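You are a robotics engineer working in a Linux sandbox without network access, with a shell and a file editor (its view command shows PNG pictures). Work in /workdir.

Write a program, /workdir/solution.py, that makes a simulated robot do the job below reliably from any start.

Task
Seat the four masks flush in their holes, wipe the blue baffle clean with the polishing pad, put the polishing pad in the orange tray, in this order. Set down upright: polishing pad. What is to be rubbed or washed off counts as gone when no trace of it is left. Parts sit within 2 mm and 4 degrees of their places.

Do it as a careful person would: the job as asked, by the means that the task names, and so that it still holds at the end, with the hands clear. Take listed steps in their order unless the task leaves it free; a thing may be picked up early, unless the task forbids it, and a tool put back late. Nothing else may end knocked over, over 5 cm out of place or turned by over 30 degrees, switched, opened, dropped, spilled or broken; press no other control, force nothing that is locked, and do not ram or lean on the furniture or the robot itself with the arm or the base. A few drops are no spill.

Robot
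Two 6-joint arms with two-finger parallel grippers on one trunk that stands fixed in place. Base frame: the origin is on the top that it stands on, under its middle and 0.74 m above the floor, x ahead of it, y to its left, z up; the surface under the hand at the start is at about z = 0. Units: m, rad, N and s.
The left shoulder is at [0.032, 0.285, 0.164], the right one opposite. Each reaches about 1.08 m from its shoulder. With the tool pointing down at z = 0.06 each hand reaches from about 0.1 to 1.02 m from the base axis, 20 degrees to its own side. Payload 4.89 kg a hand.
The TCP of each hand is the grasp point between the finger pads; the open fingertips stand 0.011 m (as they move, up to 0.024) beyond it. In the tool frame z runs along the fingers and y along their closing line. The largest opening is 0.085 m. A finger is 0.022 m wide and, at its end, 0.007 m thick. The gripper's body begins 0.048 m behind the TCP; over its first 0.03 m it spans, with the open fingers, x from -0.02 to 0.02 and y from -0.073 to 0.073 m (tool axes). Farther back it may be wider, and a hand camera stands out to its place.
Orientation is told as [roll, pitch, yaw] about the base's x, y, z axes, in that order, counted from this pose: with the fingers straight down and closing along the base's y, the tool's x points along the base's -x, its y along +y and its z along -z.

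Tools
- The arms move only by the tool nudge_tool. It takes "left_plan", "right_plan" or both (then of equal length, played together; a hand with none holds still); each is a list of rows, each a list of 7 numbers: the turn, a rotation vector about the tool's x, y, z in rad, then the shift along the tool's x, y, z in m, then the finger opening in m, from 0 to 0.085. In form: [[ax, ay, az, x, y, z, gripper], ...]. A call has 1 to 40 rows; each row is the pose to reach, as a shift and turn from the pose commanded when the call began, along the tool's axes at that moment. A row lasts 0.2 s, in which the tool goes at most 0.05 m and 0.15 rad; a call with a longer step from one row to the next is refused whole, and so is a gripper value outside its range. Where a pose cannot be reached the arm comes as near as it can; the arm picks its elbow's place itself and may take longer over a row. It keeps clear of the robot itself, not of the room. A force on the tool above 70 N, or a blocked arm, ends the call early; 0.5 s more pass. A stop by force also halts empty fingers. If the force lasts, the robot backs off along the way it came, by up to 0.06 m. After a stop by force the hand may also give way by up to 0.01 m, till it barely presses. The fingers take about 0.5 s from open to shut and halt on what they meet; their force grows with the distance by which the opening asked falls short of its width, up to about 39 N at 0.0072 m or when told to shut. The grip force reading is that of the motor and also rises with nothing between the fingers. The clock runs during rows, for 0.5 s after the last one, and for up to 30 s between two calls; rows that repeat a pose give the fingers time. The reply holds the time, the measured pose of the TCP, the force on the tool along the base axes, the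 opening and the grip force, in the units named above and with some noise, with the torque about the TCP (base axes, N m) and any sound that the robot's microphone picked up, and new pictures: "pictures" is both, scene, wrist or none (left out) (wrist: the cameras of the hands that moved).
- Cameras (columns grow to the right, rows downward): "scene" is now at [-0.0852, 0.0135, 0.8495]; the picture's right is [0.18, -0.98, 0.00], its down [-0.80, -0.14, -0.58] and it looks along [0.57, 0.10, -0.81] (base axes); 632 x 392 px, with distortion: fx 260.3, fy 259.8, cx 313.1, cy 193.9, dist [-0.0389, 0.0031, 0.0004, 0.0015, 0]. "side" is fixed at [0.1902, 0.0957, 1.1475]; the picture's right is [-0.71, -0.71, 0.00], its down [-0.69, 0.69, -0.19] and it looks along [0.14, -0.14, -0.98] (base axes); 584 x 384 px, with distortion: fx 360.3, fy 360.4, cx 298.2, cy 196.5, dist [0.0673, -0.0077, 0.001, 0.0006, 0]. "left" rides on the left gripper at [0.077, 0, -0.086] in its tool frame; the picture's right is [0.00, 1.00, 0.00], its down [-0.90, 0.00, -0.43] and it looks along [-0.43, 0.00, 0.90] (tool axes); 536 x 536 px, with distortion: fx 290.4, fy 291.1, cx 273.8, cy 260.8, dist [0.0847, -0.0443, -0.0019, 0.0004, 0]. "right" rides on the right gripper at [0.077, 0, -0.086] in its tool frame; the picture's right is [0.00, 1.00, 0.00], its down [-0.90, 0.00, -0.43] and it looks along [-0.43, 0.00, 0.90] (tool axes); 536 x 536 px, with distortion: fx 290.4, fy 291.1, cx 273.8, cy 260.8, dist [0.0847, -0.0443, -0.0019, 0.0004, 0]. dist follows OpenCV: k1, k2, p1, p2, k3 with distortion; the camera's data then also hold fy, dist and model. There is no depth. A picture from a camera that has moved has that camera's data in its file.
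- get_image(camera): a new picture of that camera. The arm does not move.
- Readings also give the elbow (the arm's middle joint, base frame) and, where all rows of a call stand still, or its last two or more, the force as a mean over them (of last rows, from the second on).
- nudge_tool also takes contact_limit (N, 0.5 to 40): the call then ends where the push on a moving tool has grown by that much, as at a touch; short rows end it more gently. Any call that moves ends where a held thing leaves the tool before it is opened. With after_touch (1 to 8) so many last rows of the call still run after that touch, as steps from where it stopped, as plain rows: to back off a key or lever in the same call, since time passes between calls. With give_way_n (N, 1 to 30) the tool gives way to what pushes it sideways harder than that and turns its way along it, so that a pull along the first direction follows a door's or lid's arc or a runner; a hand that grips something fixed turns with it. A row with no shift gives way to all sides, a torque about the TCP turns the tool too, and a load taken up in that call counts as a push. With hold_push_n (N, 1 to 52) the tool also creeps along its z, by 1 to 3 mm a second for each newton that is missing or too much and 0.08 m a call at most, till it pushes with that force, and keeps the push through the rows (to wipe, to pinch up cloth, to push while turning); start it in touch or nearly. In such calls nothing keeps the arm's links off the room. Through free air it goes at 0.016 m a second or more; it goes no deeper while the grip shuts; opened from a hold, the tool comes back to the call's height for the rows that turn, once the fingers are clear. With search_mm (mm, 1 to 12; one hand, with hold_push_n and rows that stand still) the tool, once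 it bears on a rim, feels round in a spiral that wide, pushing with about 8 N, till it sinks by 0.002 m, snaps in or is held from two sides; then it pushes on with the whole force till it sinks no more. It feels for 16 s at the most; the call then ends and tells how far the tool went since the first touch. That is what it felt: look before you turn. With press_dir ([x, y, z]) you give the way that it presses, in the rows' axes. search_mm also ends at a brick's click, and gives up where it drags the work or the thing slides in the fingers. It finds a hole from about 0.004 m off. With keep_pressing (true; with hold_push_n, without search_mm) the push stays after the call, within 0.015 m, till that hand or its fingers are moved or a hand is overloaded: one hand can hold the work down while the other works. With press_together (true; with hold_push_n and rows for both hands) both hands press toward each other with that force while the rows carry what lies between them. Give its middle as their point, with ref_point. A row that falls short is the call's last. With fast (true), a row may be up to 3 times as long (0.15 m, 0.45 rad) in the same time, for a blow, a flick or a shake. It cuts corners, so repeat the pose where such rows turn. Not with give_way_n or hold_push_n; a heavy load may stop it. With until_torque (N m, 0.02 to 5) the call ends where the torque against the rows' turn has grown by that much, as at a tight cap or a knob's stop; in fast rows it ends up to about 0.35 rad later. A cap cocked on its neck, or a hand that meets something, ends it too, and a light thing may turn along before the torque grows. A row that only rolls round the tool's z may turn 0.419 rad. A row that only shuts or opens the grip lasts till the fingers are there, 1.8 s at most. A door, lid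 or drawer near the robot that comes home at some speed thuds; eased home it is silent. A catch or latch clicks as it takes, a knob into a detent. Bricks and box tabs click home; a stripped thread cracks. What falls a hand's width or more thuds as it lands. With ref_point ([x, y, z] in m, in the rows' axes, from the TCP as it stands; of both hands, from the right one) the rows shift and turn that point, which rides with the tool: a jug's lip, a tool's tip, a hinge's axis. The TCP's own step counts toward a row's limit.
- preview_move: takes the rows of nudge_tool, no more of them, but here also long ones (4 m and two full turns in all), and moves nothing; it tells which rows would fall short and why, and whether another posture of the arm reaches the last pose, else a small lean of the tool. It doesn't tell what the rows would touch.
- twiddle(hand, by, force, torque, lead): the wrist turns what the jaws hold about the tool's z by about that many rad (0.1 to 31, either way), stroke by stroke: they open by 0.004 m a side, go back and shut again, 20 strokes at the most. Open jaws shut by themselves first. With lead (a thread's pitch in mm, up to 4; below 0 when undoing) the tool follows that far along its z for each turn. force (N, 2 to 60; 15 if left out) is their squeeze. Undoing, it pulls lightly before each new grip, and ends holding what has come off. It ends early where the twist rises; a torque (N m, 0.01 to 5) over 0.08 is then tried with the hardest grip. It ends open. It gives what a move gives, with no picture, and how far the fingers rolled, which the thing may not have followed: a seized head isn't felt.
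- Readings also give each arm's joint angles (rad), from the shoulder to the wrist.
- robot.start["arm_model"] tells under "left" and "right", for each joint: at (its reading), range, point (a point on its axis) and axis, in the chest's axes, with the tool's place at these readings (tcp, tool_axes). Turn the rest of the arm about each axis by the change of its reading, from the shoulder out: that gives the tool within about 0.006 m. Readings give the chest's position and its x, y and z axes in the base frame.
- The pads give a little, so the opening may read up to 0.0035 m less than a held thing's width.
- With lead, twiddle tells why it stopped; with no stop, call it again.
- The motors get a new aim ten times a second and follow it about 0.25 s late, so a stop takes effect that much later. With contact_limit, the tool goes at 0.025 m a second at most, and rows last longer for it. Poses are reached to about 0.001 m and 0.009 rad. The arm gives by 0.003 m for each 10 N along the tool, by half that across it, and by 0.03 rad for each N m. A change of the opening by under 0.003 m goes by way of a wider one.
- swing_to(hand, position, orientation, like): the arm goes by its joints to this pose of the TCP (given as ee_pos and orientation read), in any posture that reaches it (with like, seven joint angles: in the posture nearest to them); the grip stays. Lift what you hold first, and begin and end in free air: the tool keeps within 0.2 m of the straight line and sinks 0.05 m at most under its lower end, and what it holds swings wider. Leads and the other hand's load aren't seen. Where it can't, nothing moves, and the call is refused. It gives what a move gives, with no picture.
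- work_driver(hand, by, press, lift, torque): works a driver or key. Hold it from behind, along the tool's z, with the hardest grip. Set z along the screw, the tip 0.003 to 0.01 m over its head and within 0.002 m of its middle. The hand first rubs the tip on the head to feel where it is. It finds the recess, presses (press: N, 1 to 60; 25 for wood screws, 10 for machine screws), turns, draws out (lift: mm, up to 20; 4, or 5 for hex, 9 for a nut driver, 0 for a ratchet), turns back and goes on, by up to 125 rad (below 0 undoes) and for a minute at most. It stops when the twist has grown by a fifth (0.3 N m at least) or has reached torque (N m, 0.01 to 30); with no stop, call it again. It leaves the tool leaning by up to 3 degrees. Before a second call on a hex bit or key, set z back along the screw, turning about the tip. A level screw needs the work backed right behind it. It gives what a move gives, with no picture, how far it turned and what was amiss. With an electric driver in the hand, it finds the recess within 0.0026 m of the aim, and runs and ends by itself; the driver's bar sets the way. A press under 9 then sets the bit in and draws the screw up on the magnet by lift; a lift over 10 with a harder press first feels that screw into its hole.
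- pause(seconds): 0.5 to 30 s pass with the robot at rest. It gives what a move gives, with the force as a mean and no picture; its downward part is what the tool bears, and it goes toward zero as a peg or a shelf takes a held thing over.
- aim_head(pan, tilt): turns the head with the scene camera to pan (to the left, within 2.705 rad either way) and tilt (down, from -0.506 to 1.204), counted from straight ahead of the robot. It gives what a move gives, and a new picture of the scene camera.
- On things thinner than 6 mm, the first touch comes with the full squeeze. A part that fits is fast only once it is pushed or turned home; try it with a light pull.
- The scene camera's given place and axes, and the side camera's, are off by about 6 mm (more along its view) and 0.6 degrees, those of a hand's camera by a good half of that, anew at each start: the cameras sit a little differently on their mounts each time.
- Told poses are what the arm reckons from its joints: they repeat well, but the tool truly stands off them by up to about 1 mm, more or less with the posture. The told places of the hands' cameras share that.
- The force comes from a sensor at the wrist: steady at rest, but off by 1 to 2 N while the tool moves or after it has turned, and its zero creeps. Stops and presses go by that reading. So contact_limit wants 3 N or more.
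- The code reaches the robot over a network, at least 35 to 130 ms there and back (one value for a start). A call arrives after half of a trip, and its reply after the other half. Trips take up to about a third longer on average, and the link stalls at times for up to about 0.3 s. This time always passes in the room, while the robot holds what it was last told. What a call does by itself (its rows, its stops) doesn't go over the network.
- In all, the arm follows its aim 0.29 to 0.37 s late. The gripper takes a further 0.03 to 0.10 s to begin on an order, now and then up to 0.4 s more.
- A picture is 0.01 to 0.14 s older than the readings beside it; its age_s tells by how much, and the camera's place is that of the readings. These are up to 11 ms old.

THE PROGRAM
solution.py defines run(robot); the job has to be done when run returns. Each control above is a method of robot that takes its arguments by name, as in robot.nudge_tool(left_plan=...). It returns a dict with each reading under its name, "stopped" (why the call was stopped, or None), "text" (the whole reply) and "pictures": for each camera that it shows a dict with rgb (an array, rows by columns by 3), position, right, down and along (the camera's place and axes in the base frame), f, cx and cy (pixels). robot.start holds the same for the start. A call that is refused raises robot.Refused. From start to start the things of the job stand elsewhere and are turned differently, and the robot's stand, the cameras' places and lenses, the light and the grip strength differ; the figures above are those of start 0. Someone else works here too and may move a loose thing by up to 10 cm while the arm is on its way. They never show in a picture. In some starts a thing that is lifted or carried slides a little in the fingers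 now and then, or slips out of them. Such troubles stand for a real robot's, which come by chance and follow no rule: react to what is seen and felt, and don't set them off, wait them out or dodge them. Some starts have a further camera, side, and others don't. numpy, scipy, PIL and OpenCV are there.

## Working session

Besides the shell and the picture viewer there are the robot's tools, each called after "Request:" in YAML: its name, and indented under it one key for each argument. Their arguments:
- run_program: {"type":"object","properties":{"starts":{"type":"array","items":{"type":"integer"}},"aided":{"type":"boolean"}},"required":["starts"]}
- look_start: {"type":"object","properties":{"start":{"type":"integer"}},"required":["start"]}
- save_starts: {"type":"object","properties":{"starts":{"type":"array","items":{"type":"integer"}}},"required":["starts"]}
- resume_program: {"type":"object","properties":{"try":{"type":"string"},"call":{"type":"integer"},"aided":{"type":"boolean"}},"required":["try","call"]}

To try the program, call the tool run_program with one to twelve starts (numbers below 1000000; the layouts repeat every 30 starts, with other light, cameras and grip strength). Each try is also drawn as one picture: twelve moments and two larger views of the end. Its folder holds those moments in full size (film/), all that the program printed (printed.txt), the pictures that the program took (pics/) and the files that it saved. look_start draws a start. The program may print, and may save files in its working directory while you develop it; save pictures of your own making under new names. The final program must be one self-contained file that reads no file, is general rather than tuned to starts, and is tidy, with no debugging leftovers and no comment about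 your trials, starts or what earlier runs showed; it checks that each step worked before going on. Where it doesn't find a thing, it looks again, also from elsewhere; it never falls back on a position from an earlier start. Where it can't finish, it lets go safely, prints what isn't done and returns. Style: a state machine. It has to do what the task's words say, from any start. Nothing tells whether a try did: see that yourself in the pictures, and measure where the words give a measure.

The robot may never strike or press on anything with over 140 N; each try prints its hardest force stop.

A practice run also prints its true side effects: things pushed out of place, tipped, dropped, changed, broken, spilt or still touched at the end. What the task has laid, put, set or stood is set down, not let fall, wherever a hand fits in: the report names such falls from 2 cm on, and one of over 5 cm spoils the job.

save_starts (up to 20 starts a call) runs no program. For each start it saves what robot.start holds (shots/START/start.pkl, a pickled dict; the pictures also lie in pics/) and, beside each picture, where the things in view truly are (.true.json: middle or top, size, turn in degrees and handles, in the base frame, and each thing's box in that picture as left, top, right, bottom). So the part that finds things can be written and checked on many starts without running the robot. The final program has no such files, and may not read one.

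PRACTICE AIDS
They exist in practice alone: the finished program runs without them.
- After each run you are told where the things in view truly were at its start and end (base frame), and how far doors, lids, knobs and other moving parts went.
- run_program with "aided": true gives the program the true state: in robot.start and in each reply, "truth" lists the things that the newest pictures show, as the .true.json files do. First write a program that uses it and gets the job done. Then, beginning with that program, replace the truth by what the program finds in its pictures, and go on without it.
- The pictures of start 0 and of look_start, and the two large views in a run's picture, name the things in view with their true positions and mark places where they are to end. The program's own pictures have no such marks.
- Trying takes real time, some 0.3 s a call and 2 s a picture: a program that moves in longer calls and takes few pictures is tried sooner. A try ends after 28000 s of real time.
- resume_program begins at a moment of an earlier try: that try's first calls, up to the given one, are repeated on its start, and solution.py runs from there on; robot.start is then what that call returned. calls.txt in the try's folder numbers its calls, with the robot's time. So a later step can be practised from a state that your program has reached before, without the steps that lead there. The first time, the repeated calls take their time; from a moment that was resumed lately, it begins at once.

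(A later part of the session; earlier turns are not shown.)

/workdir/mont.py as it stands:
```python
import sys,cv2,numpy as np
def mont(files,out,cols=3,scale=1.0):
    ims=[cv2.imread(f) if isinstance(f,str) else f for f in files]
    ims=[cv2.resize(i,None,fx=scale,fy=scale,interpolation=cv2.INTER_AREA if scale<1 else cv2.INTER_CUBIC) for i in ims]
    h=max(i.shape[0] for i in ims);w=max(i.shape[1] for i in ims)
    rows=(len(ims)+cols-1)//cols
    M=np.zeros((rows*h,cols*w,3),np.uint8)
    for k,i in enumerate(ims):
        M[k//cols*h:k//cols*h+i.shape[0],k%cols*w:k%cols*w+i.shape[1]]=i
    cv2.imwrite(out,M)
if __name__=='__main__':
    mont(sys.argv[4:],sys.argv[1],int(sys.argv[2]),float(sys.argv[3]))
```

View /workdir/v/a.png

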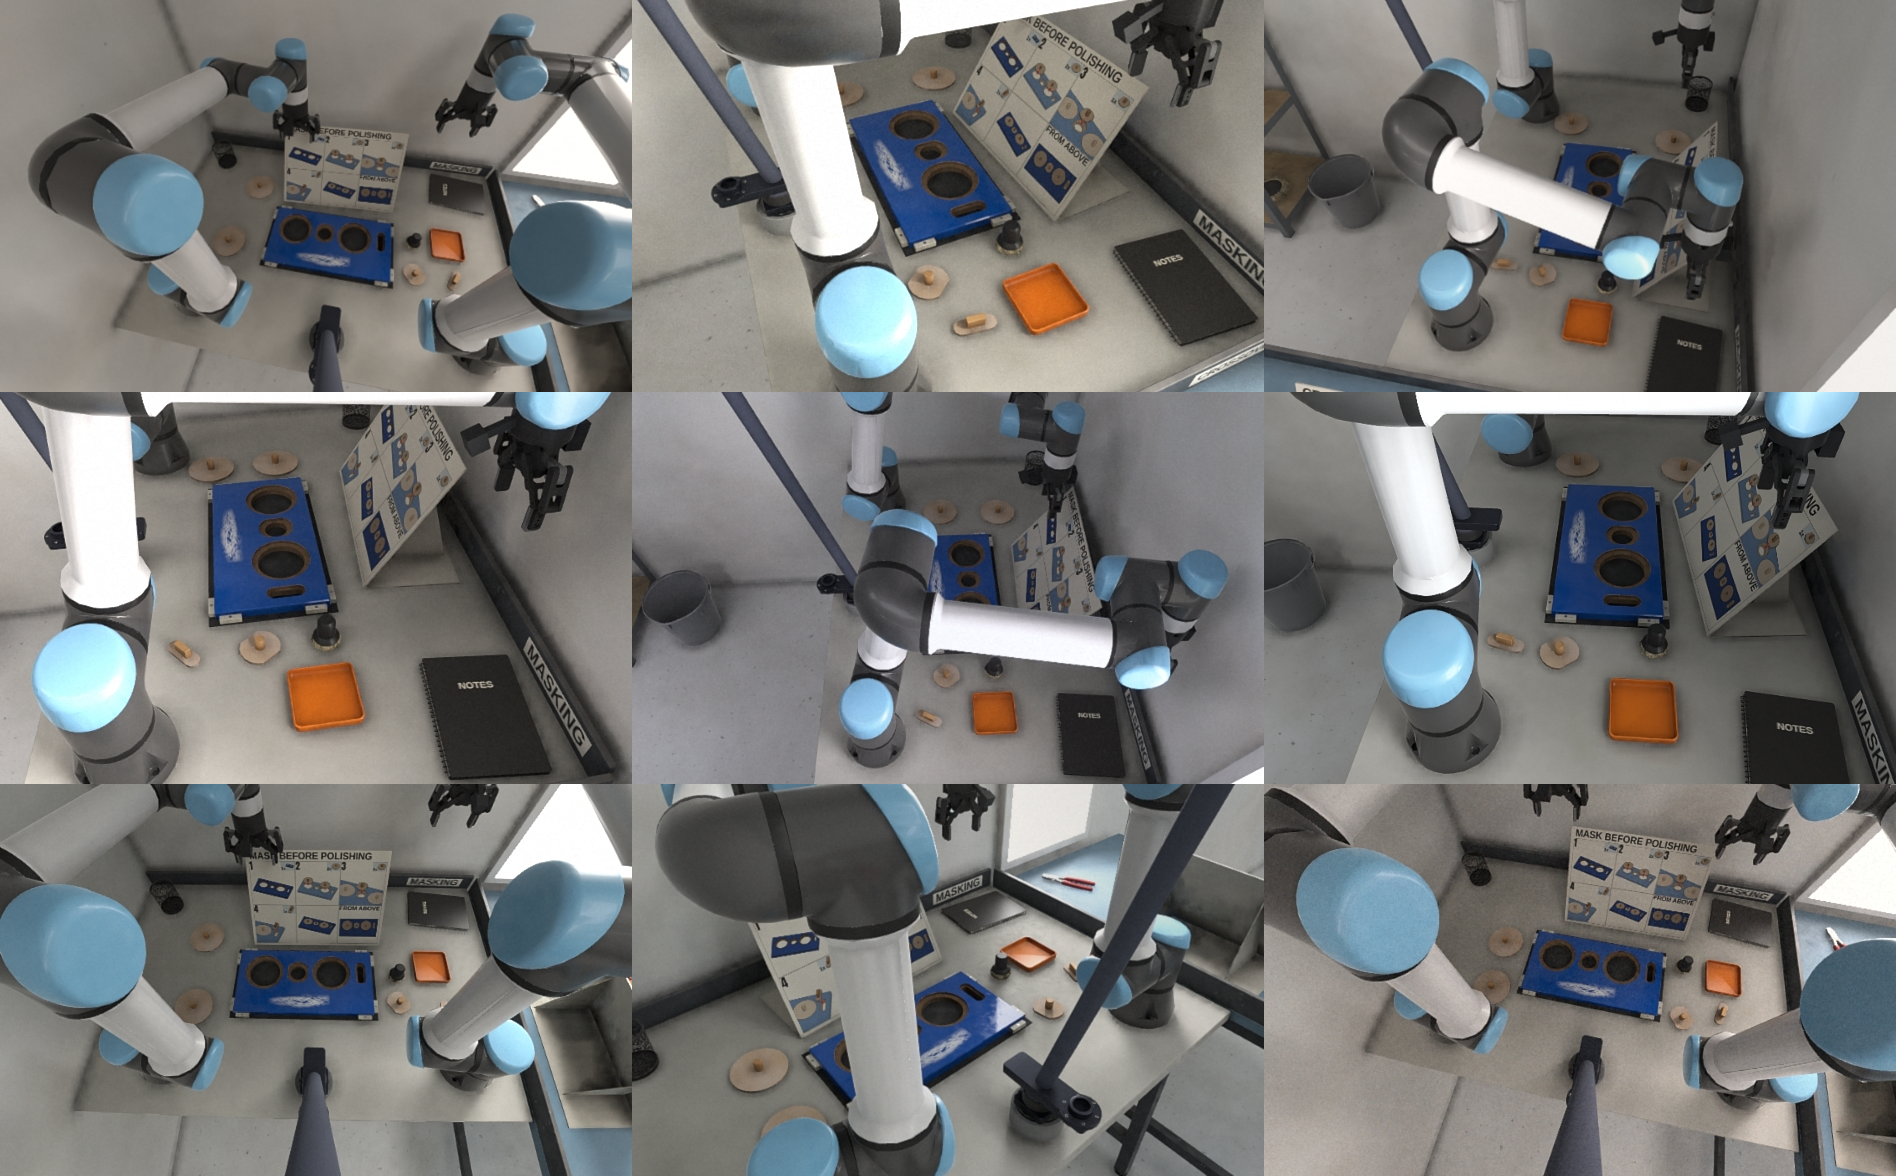

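View /workdir/v/b.png

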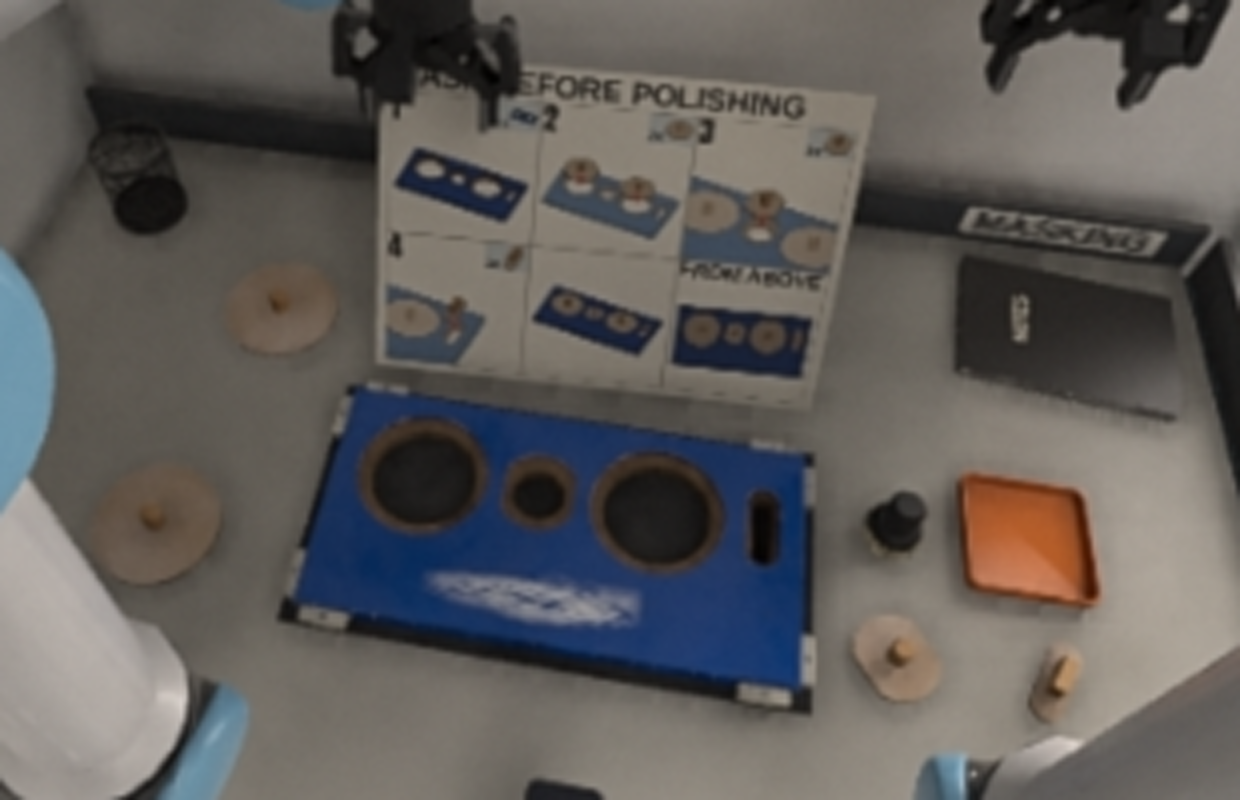

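```bash
cd /workdir; python3 - <<'E'
import pickle,numpy as np
from scipy.spatial.transform import Rotation as Ro
np.set_printoptions(precision=4,suppress=True,linewidth=200)
R0=np.diag([-1,1,-1.])
for s in range(0,40,2):
    st=pickle.load(open(f'shots/{s}/start.pkl','rb'))
    for h in ['left']:
        p=st['pictures'][h]
        R=Ro.from_euler('xyz',st[h+'_orientation']).as_matrix()@R0
        print(s,h,R.T@(p['position']-st[h+'_ee_pos']),R.T@p['along'],R.T@p['right'],p['rgb'].shape,p['f'],p['cx'],p['cy'],p.get('dist'),p.get('model'), st['pictures']['right']['f'],st['arm_model'][h]['point'][0])
E
python3 mont.py v/a.png 4 0.85 $(for i in 1 2 3 4 7 8; do echo shots/$i/pics/000_right.png shots/$i/pics/000_left.png; done)
```

```text
0 left [ 0.0769  0.0011 -0.0856] [-0.4318 -0.003   0.9019] [-0.0025  1.      0.002 ] (536, 536, 3) 290.4 273.8 260.8 [ 0.0847 -0.0443 -0.0019  0.0004  0.    ] radial 290.4 [0.06, 0.42, 0.0]
2 left [ 0.0779  0.0004 -0.0854] [-0.4304 -0.0008  0.9027] [-0.0008  1.      0.0005] (536, 536, 3) 290.4 273.8 260.8 [ 0.0847 -0.0443 -0.0019  0.0004  0.    ] radial 290.4 [0.06, 0.42, 0.0]
4 left [ 0.0756 -0.0001 -0.0855] [-0.4287 -0.0008  0.9035] [-0.0008  1.      0.0005] (536, 536, 3) 290.4 273.8 260.8 [ 0.0847 -0.0443 -0.0019  0.0004  0.    ] radial 290.4 [0.06, 0.42, 0.0]
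6 left [ 0.0776  0.0002 -0.0857] [-0.4307 -0.001   0.9025] [-0.0007  1.      0.0008] (536, 536, 3) 290.4 273.8 260.8 [ 0.0847 -0.0443 -0.0019  0.0004  0.    ] radial 290.4 [0.06, 0.42, 0.0]
8 left [ 0.0777 -0.0013 -0.0852] [-0.4309 -0.0001  0.9023] [0.0009 1.     0.0005] (536, 536, 3) 290.4 273.8 260.8 [ 0.0847 -0.0443 -0.0019  0.0004  0.    ] radial 290.4 [0.06, 0.42, 0.0]
10 left [ 0.0774 -0.0002 -0.0856] [-0.429  -0.0013  0.9033] [-0.0008  1.      0.0011] (536, 536, 3) 290.4 273.8 260.8 [ 0.0847 -0.0443 -0.0019  0.0004  0.    ] radial 290.4 [0.06, 0.42, 0.0]
12 left [ 0.077   0.0011 -0.0856] [-0.4295 -0.0007  0.9031] [-0.0031  1.     -0.0007] (536, 536, 3) 290.4 273.8 260.8 [ 0.0847 -0.0443 -0.0019  0.0004  0.    ] radial 290.4 [0.06, 0.42, 0.0]
14 left [ 0.0772 -0.001  -0.0855] [-0.4309 -0.0015  0.9025] [-0.0011  1.      0.0011] (536, 536, 3) 290.4 273.8 260.8 [ 0.0847 -0.0443 -0.0019  0.0004  0.    ] radial 290.4 [0.06, 0.42, 0.0]
16 left [ 0.0772  0.0001 -0.0841] [-0.4299  0.0001  0.9029] [0.0005 1.     0.0001] (536, 536, 3) 290.4 273.8 260.8 [ 0.0847 -0.0443 -0.0019  0.0004  0.    ] radial 290.4 [0.06, 0.42, 0.0]
18 left [ 0.0773  0.0007 -0.0853] [-0.4301 -0.0001  0.9028] [0.0022 1.     0.0012] (536, 536, 3) 290.4 273.8 260.8 [ 0.0847 -0.0443 -0.0019  0.0004  0.    ] radial 290.4 [0.06, 0.42, 0.0]
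20 left [ 0.076   0.0006 -0.0855] [-0.4289 -0.0002  0.9034] [-0.001   1.     -0.0003] (536, 536, 3) 290.4 273.8 260.8 [ 0.0847 -0.0443 -0.0019  0.0004  0.    ] radial 290.4 [0.06, 0.42, 0.0]
22 left [ 0.0777 -0.0003 -0.0857] [-0.4302 -0.0002  0.9027] [-0.0004  1.      0.    ] (536, 536, 3) 290.4 273.8 260.8 [ 0.0847 -0.0443 -0.0019  0.0004  0.    ] radial 290.4 [0.06, 0.42, 0.0]
24 left [ 0.0762  0.0009 -0.0855] [-0.4297  0.0012  0.903 ] [ 0.0005  1.     -0.001 ] (536, 536, 3) 290.4 273.8 260.8 [ 0.0847 -0.0443 -0.0019  0.0004  0.    ] radial 290.4 [0.06, 0.42, 0.0]
26 left [ 0.0766  0.0009 -0.0858] [-0.4309 -0.0002  0.9024] [-0.0002  1.      0.0001] (536, 536, 3) 290.4 273.8 260.8 [ 0.0847 -0.0443 -0.0019  0.0004  0.    ] radial 290.4 [0.06, 0.42, 0.0]
28 left [ 0.0777  0.0009 -0.0855] [-0.4302  0.0002  0.9027] [ 0.0001  1.     -0.0002] (536, 536, 3) 290.4 273.8 260.8 [ 0.0847 -0.0443 -0.0019  0.0004  0.    ] radial 290.4 [0.06, 0.42, 0.0]
30 left [ 0.0777 -0.0008 -0.0856] [-0.4302  0.0017  0.9028] [-0.0004  1.     -0.0021] (536, 536, 3) 290.4 273.8 260.8 [ 0.0847 -0.0443 -0.0019  0.0004  0.    ] radial 290.4 [0.06, 0.42, 0.0]
32 left [ 0.0767 -0.0005 -0.0856] [-0.429  -0.0002  0.9033] [0.0009 1.     0.0007] (536, 536, 3) 290.4 273.8 260.8 [ 0.0847 -0.0443 -0.0019  0.0004  0.    ] radial 290.4 [0.06, 0.42, 0.0]
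34 left [ 0.0764  0.001  -0.0857] [-0.4309 -0.0013  0.9024] [-0.0016  1.      0.0007] (536, 536, 3) 290.4 273.8 260.8 [ 0.0847 -0.0443 -0.0019  0.0004  0.    ] radial 290.4 [0.06, 0.42, 0.0]
36 left [ 0.0779 -0.0006 -0.0855] [-0.4307  0.0008  0.9025] [-0.0003  1.     -0.0011] (536, 536, 3) 290.4 273.8 260.8 [ 0.0847 -0.0443 -0.0019  0.0004  0.    ] radial 290.4 [0.06, 0.42, 0.0]
38 left [ 0.0781 -0.0001 -0.0858] [-0.4303  0.0003  0.9026] [-0.0014  1.     -0.0009] (536, 536, 3) 290.4 273.8 260.8 [ 0.0847 -0.0443 -0.0019  0.0004  0.    ] radial 290.4 [0.06, 0.42, 0.0]
```

View /workdir/v/a.png

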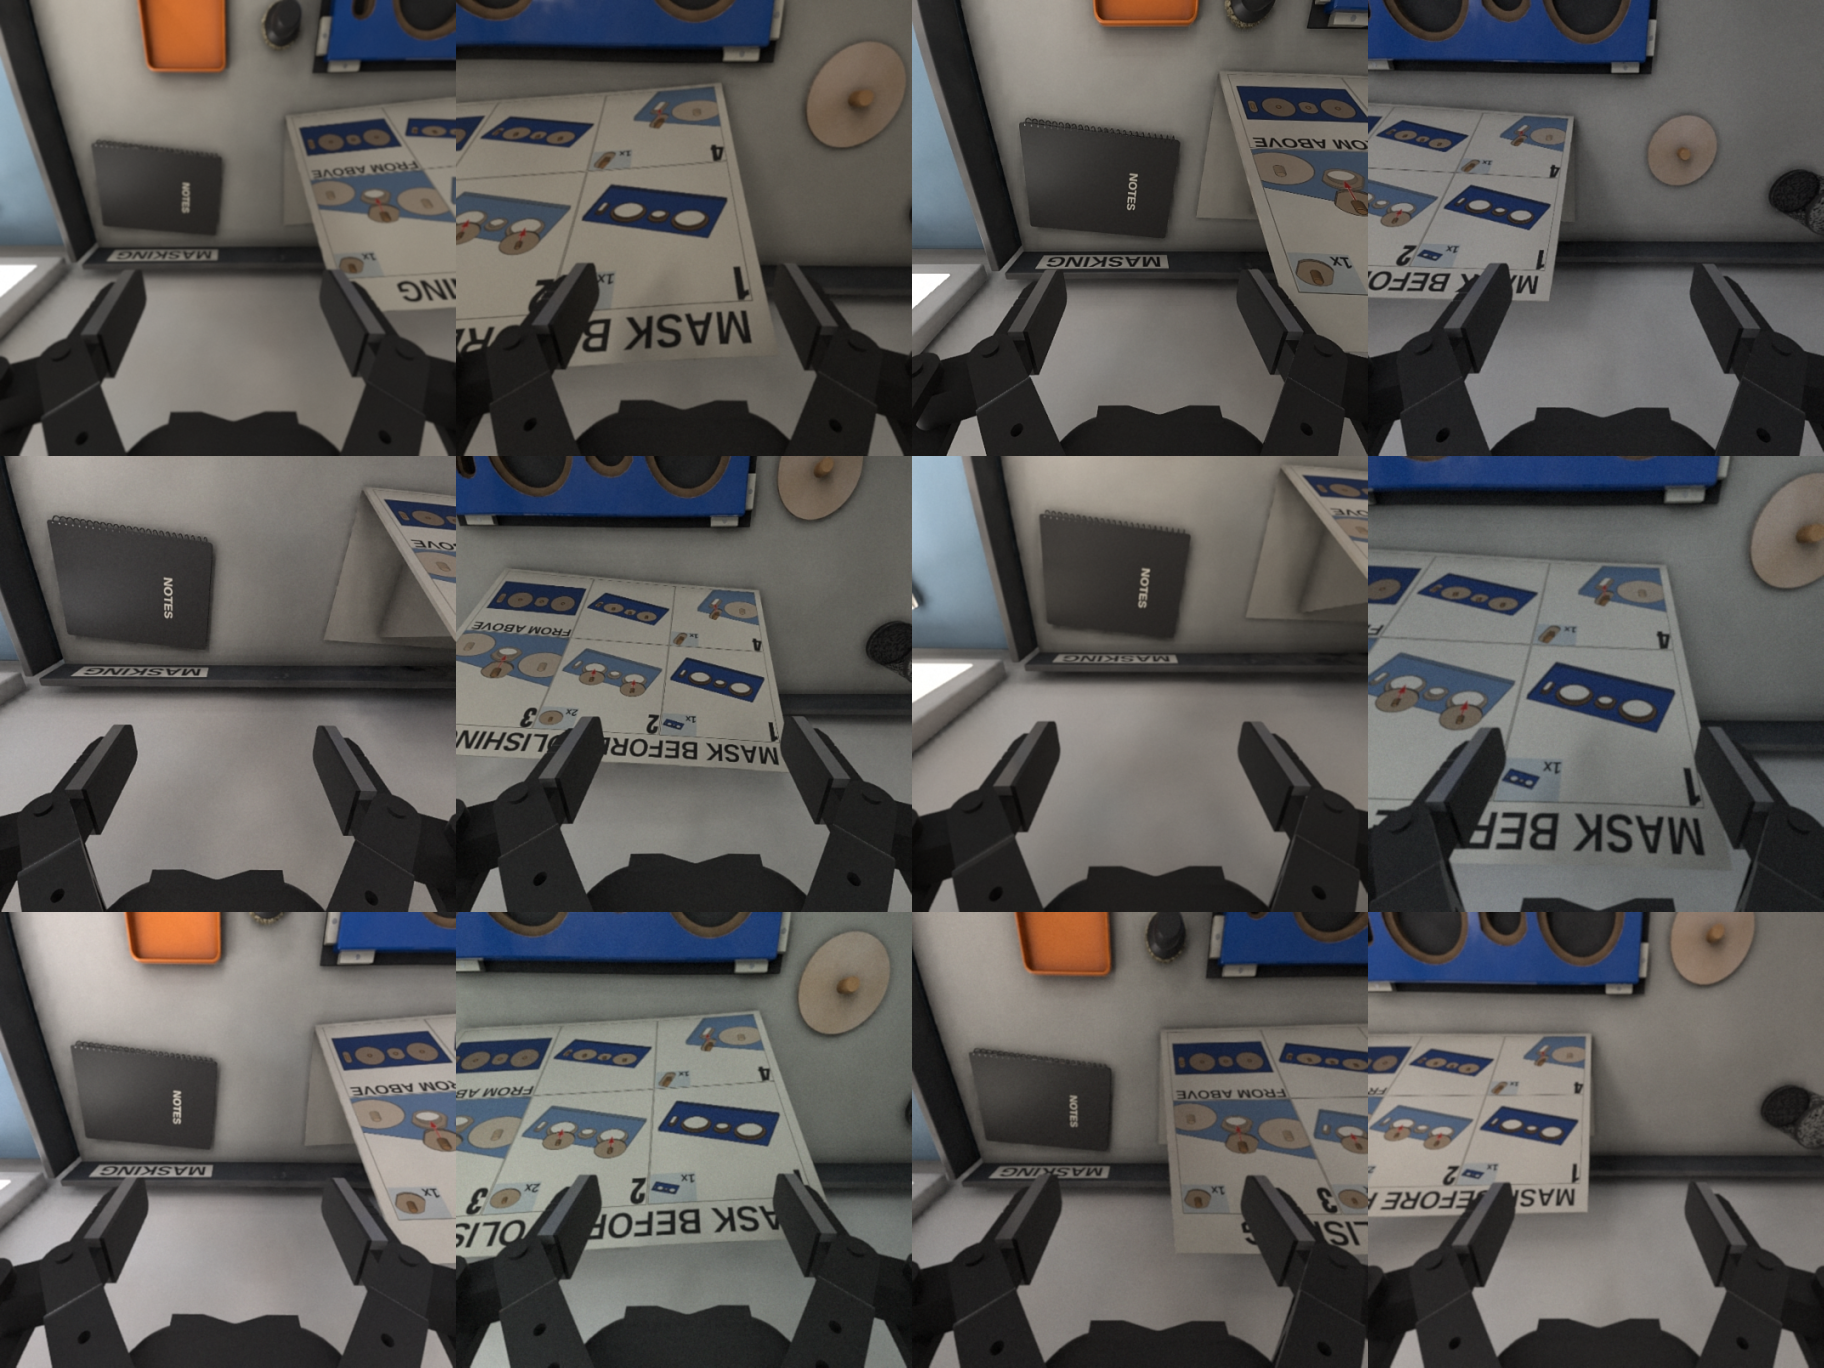

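```bash
cd /workdir; cat > devlib.py <<'E'
import numpy as np, pickle, cv2
from scipy.spatial.transform import Rotation as Ro
np.set_printoptions(precision=4,suppress=True,linewidth=200)
R0=np.diag([-1.,1,-1])
def down(yaw=0,pitch=0,roll=0): return Ro.from_euler('xyz',[roll,pitch,yaw]).as_matrix()@R0
class Dev:
    def __init__(s,robot):
        s.r=robot; s.last=robot.start; s.grip={'left':.085,'right':.085}; s.shots=[]
    def pose(s,h):
        return np.array(s.last[h+'_ee_pos']),Ro.from_euler('xyz',s.last[h+'_orientation']).as_matrix()@R0
    def rows(s,h,p,R,g=None,step=.04,turn=.14,hold=0):
        p0,Q=s.pose(h)
        if g is not None: s.grip[h]=g
        d=Q.T@(np.array(p)-p0); w=Ro.from_matrix(Q.T@R).as_rotvec()
        n=int(max(1,np.ceil(np.linalg.norm(d)/step),np.ceil(np.linalg.norm(w)/turn)))
        return [[*map(float,w*min(k,n)/n),*map(float,d*min(k,n)/n),s.grip[h]] for k in range(1,n+1+hold)]
    def move(s,h,p,R,g=None,step=.04,hold=0,**kw):
        s.last=s.r.nudge_tool(**{h+'_plan':s.rows(h,p,R,g,step,hold=hold)},**kw)
        q,Q=s.pose(h)
        print('move',h,np.array(p),'err mm',(q-p)*1000,'rot',Ro.from_matrix(Q@R.T).as_rotvec(),'F',s.last[h+'_force'],'w',s.last[h+'_width'],s.last[h+'_grasp_force'],'t',s.last['t'],s.last['stopped'])
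        return s.last
    def preview(s,h,p,R):
        g=s.grip[h]
        return s.r.preview_move(**{h+'_plan':s.rows(h,p,R,None,.04,.14)})
    def shot(s,h,tag=''):
        r=s.r.get_image(camera=h)
        d=dict(r['pictures'][h]); d['tag']=tag; d['hand']=h; d['reply']={k:v for k,v in r.items() if k!='pictures'}; d['last']={k:v for k,v in s.last.items() if k!='pictures'}
        s.shots.append(d); return d
    def save(s): pickle.dump(s.shots,open('shots.pkl','wb'))
E
cat > e1.py <<'E'
def run(robot):
    d=Dev(robot)
    try:
        for h in ['left','right']:
            p,_=d.pose(h); d.move(h,[p[0],p[1],max(p[2],.34)],down())
        d.move('left',[.30,.33,.33],down(),hold=2); print(d.last['text']); s=d.shot('left','lover'); print(s['reply'])
        d.move('right',[.25,-.27,.33],down(),hold=2); d.shot('right','rover')
        for p in [(.10,-.24,.02),(.10,-.24,.12),(.13,-.24,.02),(.16,-.24,.02),(.19,-.38,.02),(.22,-.39,.02),(.25,-.39,.02)]:
            for yaw in [0,-.5,-1.0,1.0,2.6]:
                try: print(p,yaw,d.preview('right',p,down(yaw))['text'])
                except robot.Refused as e: print('ref',e)
        for p in [(.18,.34,.02),(.19,.36,.02),(.21,.40,.02),(.25,.39,.02)]:
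            for yaw in [0,-.6,.6]:
                try: print(p,yaw,d.preview('left',p,down(yaw))['text'])
                except robot.Refused as e: print('ref',e)
        d.move('right',[.30,0.03,.22],down(),hold=2); d.shot('right','baffle')
        d.move('right',[.36,0.06,.09],down(),hold=2); d.shot('right','tw')
        d.move('right',[.36,-0.04,.09],down(),hold=2); d.shot('right','w2')
        d.move('right',[.36,-0.14,.09],down(),hold=2); d.shot('right','port')
        d.move('right',[.27,0.03,.09],down(),hold=2); d.shot('right','smear')
        d.move('right',[.36,-0.255,.12],down(),hold=2); d.shot('right','pad')
        d.move('right',[.26,-0.255,.07],down(),hold=2); d.shot('right','twm')
        d.move('right',[.26,-0.255,.07],down(1.2),hold=2); d.shot('right','twm2')
        d.move('right',[.27,-0.384,.08],down(0),hold=2); d.shot('right','pm')
        d.move('left',[.5,.349,.08],down(0),hold=2); d.shot('left','wm')
        d.move('left',[.27,.39,.08],down(0),hold=2); d.shot('left','wm2')
    finally: d.save()
E
cat devlib.py e1.py > solution.py
```

```text
(no output)
```

Request:
run_program:
  starts: [0]
  aided: true

```text
start 0: the program ran to its end; ended at 35 s after 75 calls; force stops 0; side effects: none; picture: runs/003_start0/film.png
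truly, at the start (base frame, m): woofer mask middle [0.248, 0.39, 0.014], turned -125.0 degrees; woofer mask middle [0.499, 0.349, 0.014], turned -75.0 degrees; tweeter mask middle [0.24, -0.255, 0.014], turned -55.0 degrees; port mask middle [0.242, -0.384, 0.013], turned -115.0 degrees; polishing pad middle [0.354, -0.255, 0.03], turned -96.0 degrees; blue baffle middle [0.302, 0.035, 0.014], turned -90.0 degrees; orange tray top [0.365, -0.37, 0.004], turned -90.0 degrees; leaflet middle [0.555, 0.031, 0.133], turned -87.0 degrees; notebook middle [0.6, -0.435, 0.007], turned -6.0 degrees; orange tray middle [0.365, -0.37, 0.009], turned -90.0 degrees; pen pot middle [0.61, 0.535, 0.049], turned -90.0 degrees
truly, at the end (base frame, m): woofer mask middle [0.248, 0.39, 0.014], turned -125.0 degrees; woofer mask middle [0.499, 0.349, 0.014], turned -75.0 degrees; tweeter mask middle [0.24, -0.255, 0.014], turned -55.0 degrees; port mask middle [0.242, -0.384, 0.013], turned -115.0 degrees; polishing pad middle [0.427, -0.24, 0.03], turned -102.0 degrees; blue baffle middle [0.302, 0.035, 0.014], turned -90.0 degrees; orange tray top [0.365, -0.37, 0.004], turned -90.0 degrees; orange tray middle [0.365, -0.37, 0.009], turned -90.0 degrees; notebook middle [0.6, -0.435, 0.007], turned -6.0 degrees; pen pot middle [0.61, 0.535, 0.049], turned -90.0 degrees; leaflet middle [0.105, -0.761, 0.133], turned 0.0 degrees
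 0.052 rad; no clear posture reaches the last pose from here; it does with the tool turned by [-0.105, 0.506, 0.0] rad about the base axes)
(0.21, 0.4, 0.02) 0.6 left hand would fall short: row 6, 7, 8, 9 (row 6: the arm would meet the robot's body; short by 0.026 m and 0.052 rad; no clear posture reaches the last pose from here; it does with the tool turned by [0.087, 0.524, 0.0] rad about the base axes)
(0.25, 0.39, 0.02) 0 left hand would fall short: row 6, 7, 8 (row 6: the arm would meet the robot's body; short by 0.01 m and 0.0 rad; no clear posture reaches the last pose from here; it does with the tool turned by [0.0, 0.262, 0.0] rad about the base axes)
(0.25, 0.39, 0.02) -0.6 left hand would fall short: row 7, 8 (row 7: the arm would meet the robot's body; short by 0.011 m and 0.017 rad; another posture of the arm reaches the last pose)
(0.25, 0.39, 0.02) 0.6 left hand would fall short: row 6, 7, 8 (row 6: the arm would meet the robot's body; short by 0.024 m and 0.052 rad; no clear posture reaches the last pose from here; it does with the tool turned by [0.052, 0.262, 0.0] rad about the base axes)
move right [0.3  0.03 0.22] err mm [ 0.2 -0.3 -0.6] rot [0.    0.    0.001] F [-0.2, 0.2, 0.0] w 0.0853 0.1 t 12.4 None
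move right [0.36 0.06 0.09] err mm [-0.1 -0.8  0.9] rot [0.    0.    0.001] F [0.3, -0.2, -0.1] w 0.0853 0.2 t 14.3 None
move right [ 0.36 -0.04  0.09] err mm [-0.2  0.5 -0.2] rot [0.    0.    0.001] F [-0.3, 0.5, -0.6] w 0.0853 0.0 t 16.1 None
move right [ 0.36 -0.14  0.09] err mm [-0.3  0.4 -0.2] rot [ 0.     0.    -0.001] F [-0.4, 0.0, -0.9] w 0.0853 0.0 t 17.8 None
move right [0.27 0.03 0.09] err mm [ 0.5 -0.4 -0.1] rot [ 0.     0.    -0.001] F [-0.5, -0.8, -0.9] w 0.0853 0.1 t 19.9 None
move right [ 0.36  -0.255  0.12 ] err mm [-1.2  0.1  0.3] rot [0.    0.    0.001] F [-0.7, -0.5, -0.8] w 0.0853 0.1 t 22.6 None
move right [ 0.26  -0.255  0.07 ] err mm [ 0.4  0.2 -0.2] rot [0.    0.    0.001] F [0.0, -0.2, -0.9] w 0.0853 0.0 t 24.3 None
move right [ 0.26  -0.255  0.07 ] err mm [0.1 0.3 0.3] rot [ 0.0007  0.0019 -0.001 ] F [-1.6, 5.4, -2.5] w 0.0853 0.1 t 27.2 None
move right [ 0.27  -0.384  0.08 ] err mm [-0.7  2.4 -0.1] rot [ 0.002 -0.004  0.019] F [-0.8, 0.6, -1.2] w 0.0853 0.0 t 30.2 None
move left [0.5   0.349 0.08 ] err mm [0.1 0.3 0.3] rot [ 0.    -0.004  0.005] F [-0.4, 0.1, 0.6] w 0.0853 0.0 t 32.9 None
move left [0.27 0.39 0.08] err mm [ 0.4 -0.6  0. ] rot [-0.007  0.004 -0.003] F [0.4, 0.1, -0.1] w 0.0853 0.1 t 35.2 None
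```

```bash
cd /workdir; ls runs/003_start0 runs/003_start0/*/; cut -c1-330 runs/003_start0/printed.txt | head -85
```

```text
runs/003_start0:
calls.txt
film
film.png
pics
printed.txt
shots.pkl
solution.py

runs/003_start0/film/:
00_0s.png
01_7s.png
02_7s.png
03_12s.png
04_18s.png
05_18s.png
06_24s.png
07_24s.png
08_30s.png
09_35s.png
10_35s.png
11_35s.png

runs/003_start0/pics/:
000_left.json
000_left.png
000_right.json
000_right.png
000_scene.json
000_scene.png
000_side.json
000_side.png
004_left.json
004_left.png
007_right.json
007_right.png
057_right.json
057_right.png
059_right.json
059_right.png
061_right.json
061_right.png
064_right.json
064_right.png
066_right.json
066_right.png
068_right.json
068_right.png
071_right.json
071_right.png
073_right.json
073_right.png
076_right.json
076_right.png
078_left.json
078_left.png
081_left.json
081_left.png
move left [0.5288 0.1847 0.34  ] err mm [-0.1  0.2 -0.3] rot [ 0.002 -0.    -0.001] F [-0.2, 0.4, -0.1] w 0.0853 0.0 t 1.1 None
move right [ 0.561  -0.2855  0.3453] err mm [-0.1  0.   0.1] rot [ 0.     0.    -0.001] F [-0.2, 0.3, -0.4] w 0.0853 0.1 t 1.9 None
move left [0.3  0.33 0.33] err mm [-0.2  0.  -1.3] rot [-0.002  0.    -0.004] F [0.3, -0.3, -0.1] w 0.0853 0.1 t 4.4 None
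t: 4.4
left_ee_pos: [0.2998, 0.33, 0.3287]
left_orientation: [-0.002, 0.0, -0.004]
left_force: [0.3, -0.3, -0.1]
left_mean force: [-0.33, 0.45, -0.42]
left_ft_torque: [0.04, 0.04, -0.01]
left_width: 0.0853
left_grasp_force: 0.1
left_joint angles: [-0.194, -0.677, 0.0, 2.054, 1.375, 1.569, -0.197]
left_elbow: [-0.2, 0.3619, 0.4951]
right_ee_pos: [0.5609, -0.2854, 0.3453]
right_orientation: [0.0, 0.0, 0.001]
right_force: [-0.4, -0.4, -0.2]
right_mean force: [-0.47, -0.63, -0.3]
right_ft_torque: [0.06, -0.06, -0.02]
right_width: 0.0853
right_grasp_force: 0.0
right_joint angles: [0.0, 0.021, 0.0, 1.553, 1.574, 1.571, 0.002]
right_elbow: [0.069, -0.413, 0.5889]
left joints allow a turn about the tool's z of: [2.793, -3.142]
chest position: [0.0001, -0.0002, 0.164]
chest axes: [[1.0, 0.0, 0.0], [0.0, 1.0, 0.0], [0.0, 0.0, 1.0]]
head pan, tilt: [0.178, 0.951]
{'stopped': None, 'text': 'taken', 'taken': '', 'truth': [{'name': 'woofer mask', 'centre': [0.248, 0.39, 0.014], 'size': [0.116, 0.116, 0.029], 'yaw': -125.0, 'tilt': 0, 'foot_top_z': [0.0, 0.029]}, {'name': 'woofer mask', 'centre': [0.499, 0.349, 0.014], 'size': [0.116, 0.116, 0.029], 'yaw': -75.0, 'tilt': 0, 'foot_top_z': [0.
move right [ 0.25 -0.27  0.33] err mm [0.1 1.2 0.2] rot [ 0.     0.    -0.001] F [0.3, -0.3, -0.5] w 0.0853 0.1 t 7.1 None
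(0.1, -0.24, 0.02) 0 right hand would fall short: row 6, 7, 8, 9 (row 6: the arm would meet the robot's body; short by 0.023 m and 0.0 rad; no clear posture reaches the last pose from here; it does with the tool turned by [-0.262, 0.0, 0.0] rad about the base axes)
(0.1, -0.24, 0.02) -0.5 right hand would fall short: row 6, 7, 8, 9 (row 6: the arm would meet the robot's body; short by 0.004 m and 0.0 rad; no clear posture reaches the last pose from here; it does with the tool turned by [-0.227, 0.122, 0.0] rad about the base axes)
(0.1, -0.24, 0.02) -1.0 right hand would fall short: row 6, 7, 8, 9 (row 6: the arm would meet the robot's body; short by 0.023 m and 0.07 rad; no clear posture reaches the last pose from here; it does with the tool turned by [-0.052, -0.262, 0.0] rad about the base axes)
(0.1, -0.24, 0.02) 1.0 right hand would fall short: row 6, 7, 8, 9 (row 6: the arm would meet the robot's body; short by 0.022 m and 0.07 rad; no clear posture reaches the last pose from here; it does with the tool turned by [-0.506, -0.105, 0.0] rad about the base axes)
(0.1, -0.24, 0.02) 2.6 right hand would fall short: row 11, 12, 13, 14, 15, 16, 17, 18, 19 (row 11: the arm would meet the robot's body; short by 0.017 m and 0.122 rad; no clear posture reaches the last pose from here; it does with the tool turned by [-0.14, -0.227, 0.0] rad about the base axes)
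(0.1, -0.24, 0.12) 0 right hand would fall short: row 7 (row 7: the arm would meet the robot's body; short by 0.036 m and 0.0 rad; no clear posture reaches the last pose from here; it does with the tool turned by [-0.262, 0.0, 0.0] rad about the base axes)
(0.1, -0.24, 0.12) -0.5 right hand would fall short: row 6, 7 (row 6: the arm would meet the robot's body; short by 0.012 m and 0.017 rad; no clear posture reaches the last pose from here; it does with the tool turned by [-0.227, 0.122, 0.0] rad about the base axes)
(0.1, -0.24, 0.12) -1.0 right hand would fall short: row 6, 7, 8 (row 6: the arm would meet the robot's body; short by 0.014 m and 0.052 rad; no clear posture reaches the last pose from here; it does with the tool turned by [-0.052, -0.262, 0.0] rad about the base axes)
(0.1, -0.24, 0.12) 1.0 right hand would fall short: row 8 (row 8: the arm would meet the robot's body; short by 0.034 m and 0.122 rad; no clear posture reaches the last pose from here; it does with the tool turned by [-0.14, -0.227, 0.0] rad about the base axes)
(0.1, -0.24, 0.12) 2.6 right hand would fall short: row 13, 14, 15, 16, 17, 18, 19 (row 13: the arm would meet the robot's body; short by 0.011 m and 0.105 rad; no clear posture reaches the last pose from here; it does with the tool turned by [-0.14, -0.227, 0.0] rad about the base axes)
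(0.13, -0.24, 0.02) 0 right hand would fall short: row 6, 7, 8, 9 (row 6: the arm would meet the robot's body; short by 0.012 m and 0.0 rad; no clear posture reaches the last pose from here; it does with the tool turned by [-0.262, 0.0, 0.0] rad about the base axes)
(0.13, -0.24, 0.02) -0.5 right hand would fall short: row 7, 8, 9 (row 7: the arm would meet the robot's body; short by 0.019 m and 0.035 rad; another posture of the arm reaches the last pose)
(0.13, -0.24, 0.02) -1.0 right hand would fall short: row 7, 8, 9 (row 7: the arm would meet the robot's body; short by 0.031 m and 0.087 rad; no clear posture reaches the last pose from here; it does with the tool turned by [-0.14, 0.227, 0.0] rad about the base axes)
(0.13, -0.24, 0.02) 1.0 right hand would fall short: row 6, 7, 8, 9 (row 6: the arm would meet the robot's body; short by 0.006 m and 0.017 rad; no clear posture reaches the last pose from here; it does with the tool turned by [-0.14, -0.227, 0.0] rad about the base axes)
(0.13, -0.24, 0.02) 2.6 right hand would fall short: row 11, 12, 13, 14, 15, 16, 17, 18, 19 (row 11: the arm would meet the robot's body; short by 0.003 m and 0.017 rad; another posture of the arm reaches the last pose)
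(0.16, -0.24, 0.02) 0 right hand would fall short: row 7, 8, 9 (row 7: the arm would meet the robot's body; short by 0.03 m and 0.0 rad; no clear posture reaches the last pose from here; it does with the tool turned by [-0.262, 0.0, 0.0] rad about the base axes)
(0.16, -0.24, 0.02) -0.5 right hand would fall short: row 8, 9 (row 8: the arm would meet the robot's body; short by 0.012 m and 0.017 rad; another posture of the arm reaches the last pose)
(0.16, -0.24, 0.02) -1.0 right hand would fall short: row 8, 9 (row 8: the arm would meet the robot's body; short by 0.012 m and 0.035 rad; another posture of the arm reaches the last pose)
(0.16, -0.24, 0.02) 1.0 right hand would fall short: row 7, 8, 9 (row 7: the arm would meet the robot's body; short by 0.008 m and 0.017 rad; another posture of the arm reaches the last pose)
(0.16, -0.24, 0.02) 2.6 right hand would fall short: row 17, 18, 19 (row 17: the arm would meet the robot's body; short by 0.014 m and 0.105 rad; another posture of the arm reaches the last pose)
(0.19, -0.38, 0.02) 0 right hand would fall short: row 6, 7, 8, 9 (row 6: the arm would meet the robot's body; short by 0.034 m and 0.0 rad; no clear posture reaches the last pose from here; it does with the tool turned by [0.0, 0.524, 0.0] rad about the base axes)
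(0.19, -0.38, 0.02) -0.5 right hand would fall short: row 6, 7, 8, 9 (row 6: the arm would meet the robot's body; short by 0.037 m and 0.052 rad; no clear posture reaches the last pose from here)
(0.19, -0.38, 0.02) -1.0 right hand would fall short: row 6, 7, 8, 9 (row 6: the arm would meet the robot's body; short by 0.037 m and 0.105 rad; no clear posture reaches the last pose from here)
(0.19, -0.38, 0.02) 1.0 right hand would fall short: row 5, 6, 7, 8, 9 (row 5: the arm would meet the robot's body; short by 0.019 m and 0.052 rad; no clear posture reaches the last pose from here; it does with the tool turned by [-0.105, 0.506, 0.0] rad about the base axes)
(0.19, -0.38, 0.02) 2.6 right hand would fall short: row 9, 10, 11, 12, 13, 14, 15, 16, 17, 18, 19 (row 9: the arm would meet the robot's body; short by 0.013 m and 0.105 rad; no clear posture reaches the last pose from here)
(0.22, -0.39, 0.02) 0 right hand would fall short: row 6, 7, 8, 9 (row 6: the arm would meet the robot's body; short by 0.026 m and 0.0 rad; no clear posture reaches the last pose from here; it does with the tool turned by [-0.367, 0.367, 0.0] rad about the base axes)
(0.22, -0.39, 0.02) -0.5 right hand would fall short: row 6, 7, 8, 9 (row 6: the arm would meet the robot's body; short by 0.029 m and 0.052 rad; no clear posture reaches the last pose from here; it does with the tool turned by [-0.454, 0.244, 0.0] rad about the base axes)
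(0.22, -0.39, 0.02) -1.0 right hand would fall short: row 6, 7, 8, 9 (row 6: the arm would meet the robot's body; short by 0.029 m and 0.087 rad; no clear posture reaches the last pose from here; it does with the tool turned by [-0.279, 0.436, 0.0] rad about the base axes)
(0.22, -0.39, 0.02) 1.0 right hand would fall short: row 6, 7, 8, 9 (row 6: the arm would meet the robot's body; short by 0.039 m and 0.122 rad; no clear posture reaches the last pose from here; it does with the tool turned by [-0.227, 0.14, 0.0] rad about the base axes)
(0.22, -0.39, 0.02) 2.6 right hand would fall short: row 10, 11, 12, 13, 14, 15, 16, 17, 18, 19 (row 10: the arm would meet the robot's body; short by 0.011 m and 0.087 rad; no clear posture reaches the last pose from here; it does with the tool turned by [-0.227, 0.14, 0.0] rad about the base axes)
(0.25, -0.39, 0.02) 0 right hand would fall short: row 6, 7, 8, 9 (row 6: the arm would meet the robot's body; short by 0.008 m and 0.0 rad; no clear posture reaches the last pose from here; it does with the tool turned by [-0.262, 0.0, 0.0] rad about the base axes)
(0.25, -0.39, 0.02) -0.5 right hand would fall short: row 6, 7, 8, 9 (row 6: the arm would meet the robot's body; short by 0.012 m and 0.017 rad; no clear posture reaches the last pose from here; it does with the tool turned by [-0.07, 0.244, 0.0] rad about the base axes)
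(0.25, -0.39, 0.02) -1.0 right hand would fall short: row 6, 7, 8, 9 (row 6: the arm would meet the robot's body; short by 0.011 m and 0.035 rad; no clear posture reaches the last pose from here; it does with the tool turned by [-0.14, 0.227, 0.0] rad about the base axes)
(0.25, -0.39, 0.02) 1.0 right hand would fall short: row 6, 7, 8, 9 (row 6: the arm would meet the robot's body; short by 0.009 m and 0.035 rad; no clear posture reaches the last pose from here; it does with the tool turned by [-0.262, -0.052, 0.0] rad about the base axes)
(0.25, -0.39, 0.02) 2.6 right hand would fall short: row 11, 12, 13, 14, 15, 16, 17, 18, 19 (row 11: the arm would meet the robot's body; short by 0.007 m and 0.052 rad; another posture of the arm reaches the last pose)
(0.18, 0.34, 0.02) 0 left hand would fall short: row 6, 7, 8, 9 (row 6: the arm would meet the robot's body; short by 0.028 m and 0.0 rad; no clear posture reaches the last pose from here; it does with the tool turned by [0.367, 0.367, 0.0] rad about the base axes)
(0.18, 0.34, 0.02) -0.6 left hand would fall short: row 6, 7, 8, 9 (row 6: the arm would meet the robot's body; short by 0.02 m and 0.035 rad; no clear posture reaches the last pose from here; it does with the tool turned by [0.297, 0.436, 0.0] rad about the base axes)
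(0.18, 0.34, 0.02) 0.6 left hand would fall short: row 6, 7, 8, 9 (row 6: the arm would meet the robot's body; short by 0.029 m and 0.052 rad; no clear posture reaches the last pose from here; it does with the tool turned by [0.436, 0.297, 0.0] rad about the base axes)
(0.19, 0.36, 0.02) 0 left hand would fall short: row 6, 7, 8, 9 (row 6: the arm would meet the robot's body; short by 0.024 m and 0.0 rad; no clear posture reaches the last pose from here; it does with the tool turned by [0.367, 0.367, 0.0] rad about the base axes)
(0.19, 0.36, 0.02) -0.6 left hand would fall short: row 6, 7, 8, 9 (row 6: the arm would meet the robot's body; short by 0.024 m and 0.052 rad; no clear posture reaches the last pose from here; it does with the tool turned by [0.297, 0.436, 0.0] rad about the base axes)
(0.19, 0.36, 0.02) 0.6 left hand would fall short: row 6, 7, 8, 9 (row 6: the arm would meet the robot's body; short by 0.029 m and 0.052 rad; no clear posture reaches the last pose from here; it does with the tool turned by [0.436, 0.297, 0.0] rad about the base axes)
(0.21, 0.4, 0.02) 0 left hand would fall short: row 6, 7, 8, 9 (row 6: the arm would meet the robot's body; short by 0.015 m and 0.0 rad; no clear posture reaches the last pose from here; it does with the tool turned by [-0.367, 0.367, 0.0] rad about the base axes)
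(0.21, 0.4, 0.02) -0.6 left hand would fall short: row 6, 7, 8, 9 (row 6: the arm would meet the robot's body; short by 0.027 m and 0.052 rad; no clear posture reaches the last pose from here; it does with the tool turned by [-0.105, 0.506, 0.0] rad about the base axes)
(0.21, 0.4, 0.02) 0.6 left hand would fall short: row 6, 7, 8, 9 (row 6: the arm would meet the robot's body; short by 0.026 m and 0.052 rad; no clear posture reaches the last pose from here; it does with the tool turned by [0.087, 0.524, 0.0] rad about the base axes)
(0.25, 0.39, 0.02) 0 left hand would fall short: row 6, 7, 8 (row 6: the arm would meet the robot's body; short by 0.01 m and 0.0 rad; no clear posture reaches the last pose from here; it does with the tool turned by [0.0, 0.262, 0.0] rad about the base axes)
(0.25, 0.39, 0.02) -0.6 left hand would fall short: row 7, 8 (row 7: the arm would meet the robot's body; short by 0.011 m and 0.017 rad; another posture of the arm reaches the last pose)
(0.25, 0.39, 0.02) 0.6 left hand would fall short: row 6, 7, 8 (row 6: the arm would meet the robot's body; short by 0.024 m and 0.052 rad; no clear posture reaches the last pose from here; it does with the tool turned by [0.052, 0.262, 0.0] rad about the base axes)
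move right [0.3  0.03 0.22] err mm [ 0.2 -0.3 -0.6] rot [0.    0.    0.001] F [-0.2, 0.2, 0.0] w 0.0853 0.1 t 12.4 None
move right [0.36 0.06 0.09] err mm [-0.1 -0.8  0.9] rot [0.    0.    0.001] F [0.3, -0.2, -0.1] w 0.0853 0.2 t 14.3 None
move right [ 0.36 -0.04  0.09] err mm [-0.2  0.5 -0.2] rot [0.    0.    0.001] F [-0.3, 0.5, -0.6] w 0.0853 0.0 t 16.1 None
move right [ 0.36 -0.14  0.09] err mm [-0.3  0.4 -0.2] rot [ 0.     0.    -0.001] F [-0.4, 0.0, -0.9] w 0.0853 0.0 t 17.8 None
move right [0.27 0.03 0.09] err mm [ 0.5 -0.4 -0.1] rot [ 0.     0.    -0.001] F [-0.5, -0.8, -0.9] w 0.0853 0.1 t 19.9 None
move right [ 0.36  -0.255  0.12 ] err mm [-1.2  0.1  0.3] rot [0.    0.    0.001] F [-0.7, -0.5, -0.8] w 0.0853 0.1 t 22.6 None
move right [ 0.26  -0.255  0.07 ] err mm [ 0.4  0.2 -0.2] rot [0.    0.    0.001] F [0.0, -0.2, -0.9] w 0.0853 0.0 t 24.3 None
move right [ 0.26  -0.255  0.07 ] err mm [0.1 0.3 0.3] rot [ 0.0007  0.0019 -0.001 ] F [-1.6, 5.4, -2.5] w 0.0853 0.1 t 27.2 None
move right [ 0.27  -0.384  0.08 ] err mm [-0.7  2.4 -0.1] rot [ 0.002 -0.004  0.019] F [-0.8, 0.6, -1.2] w 0.0853 0.0 t 30.2 None
move left [0.5   0.349 0.08 ] err mm [0.1 0.3 0.3] rot [ 0.    -0.004  0.005] F [-0.4, 0.1, 0.6] w 0.0853 0.0 t 32.9 None
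```

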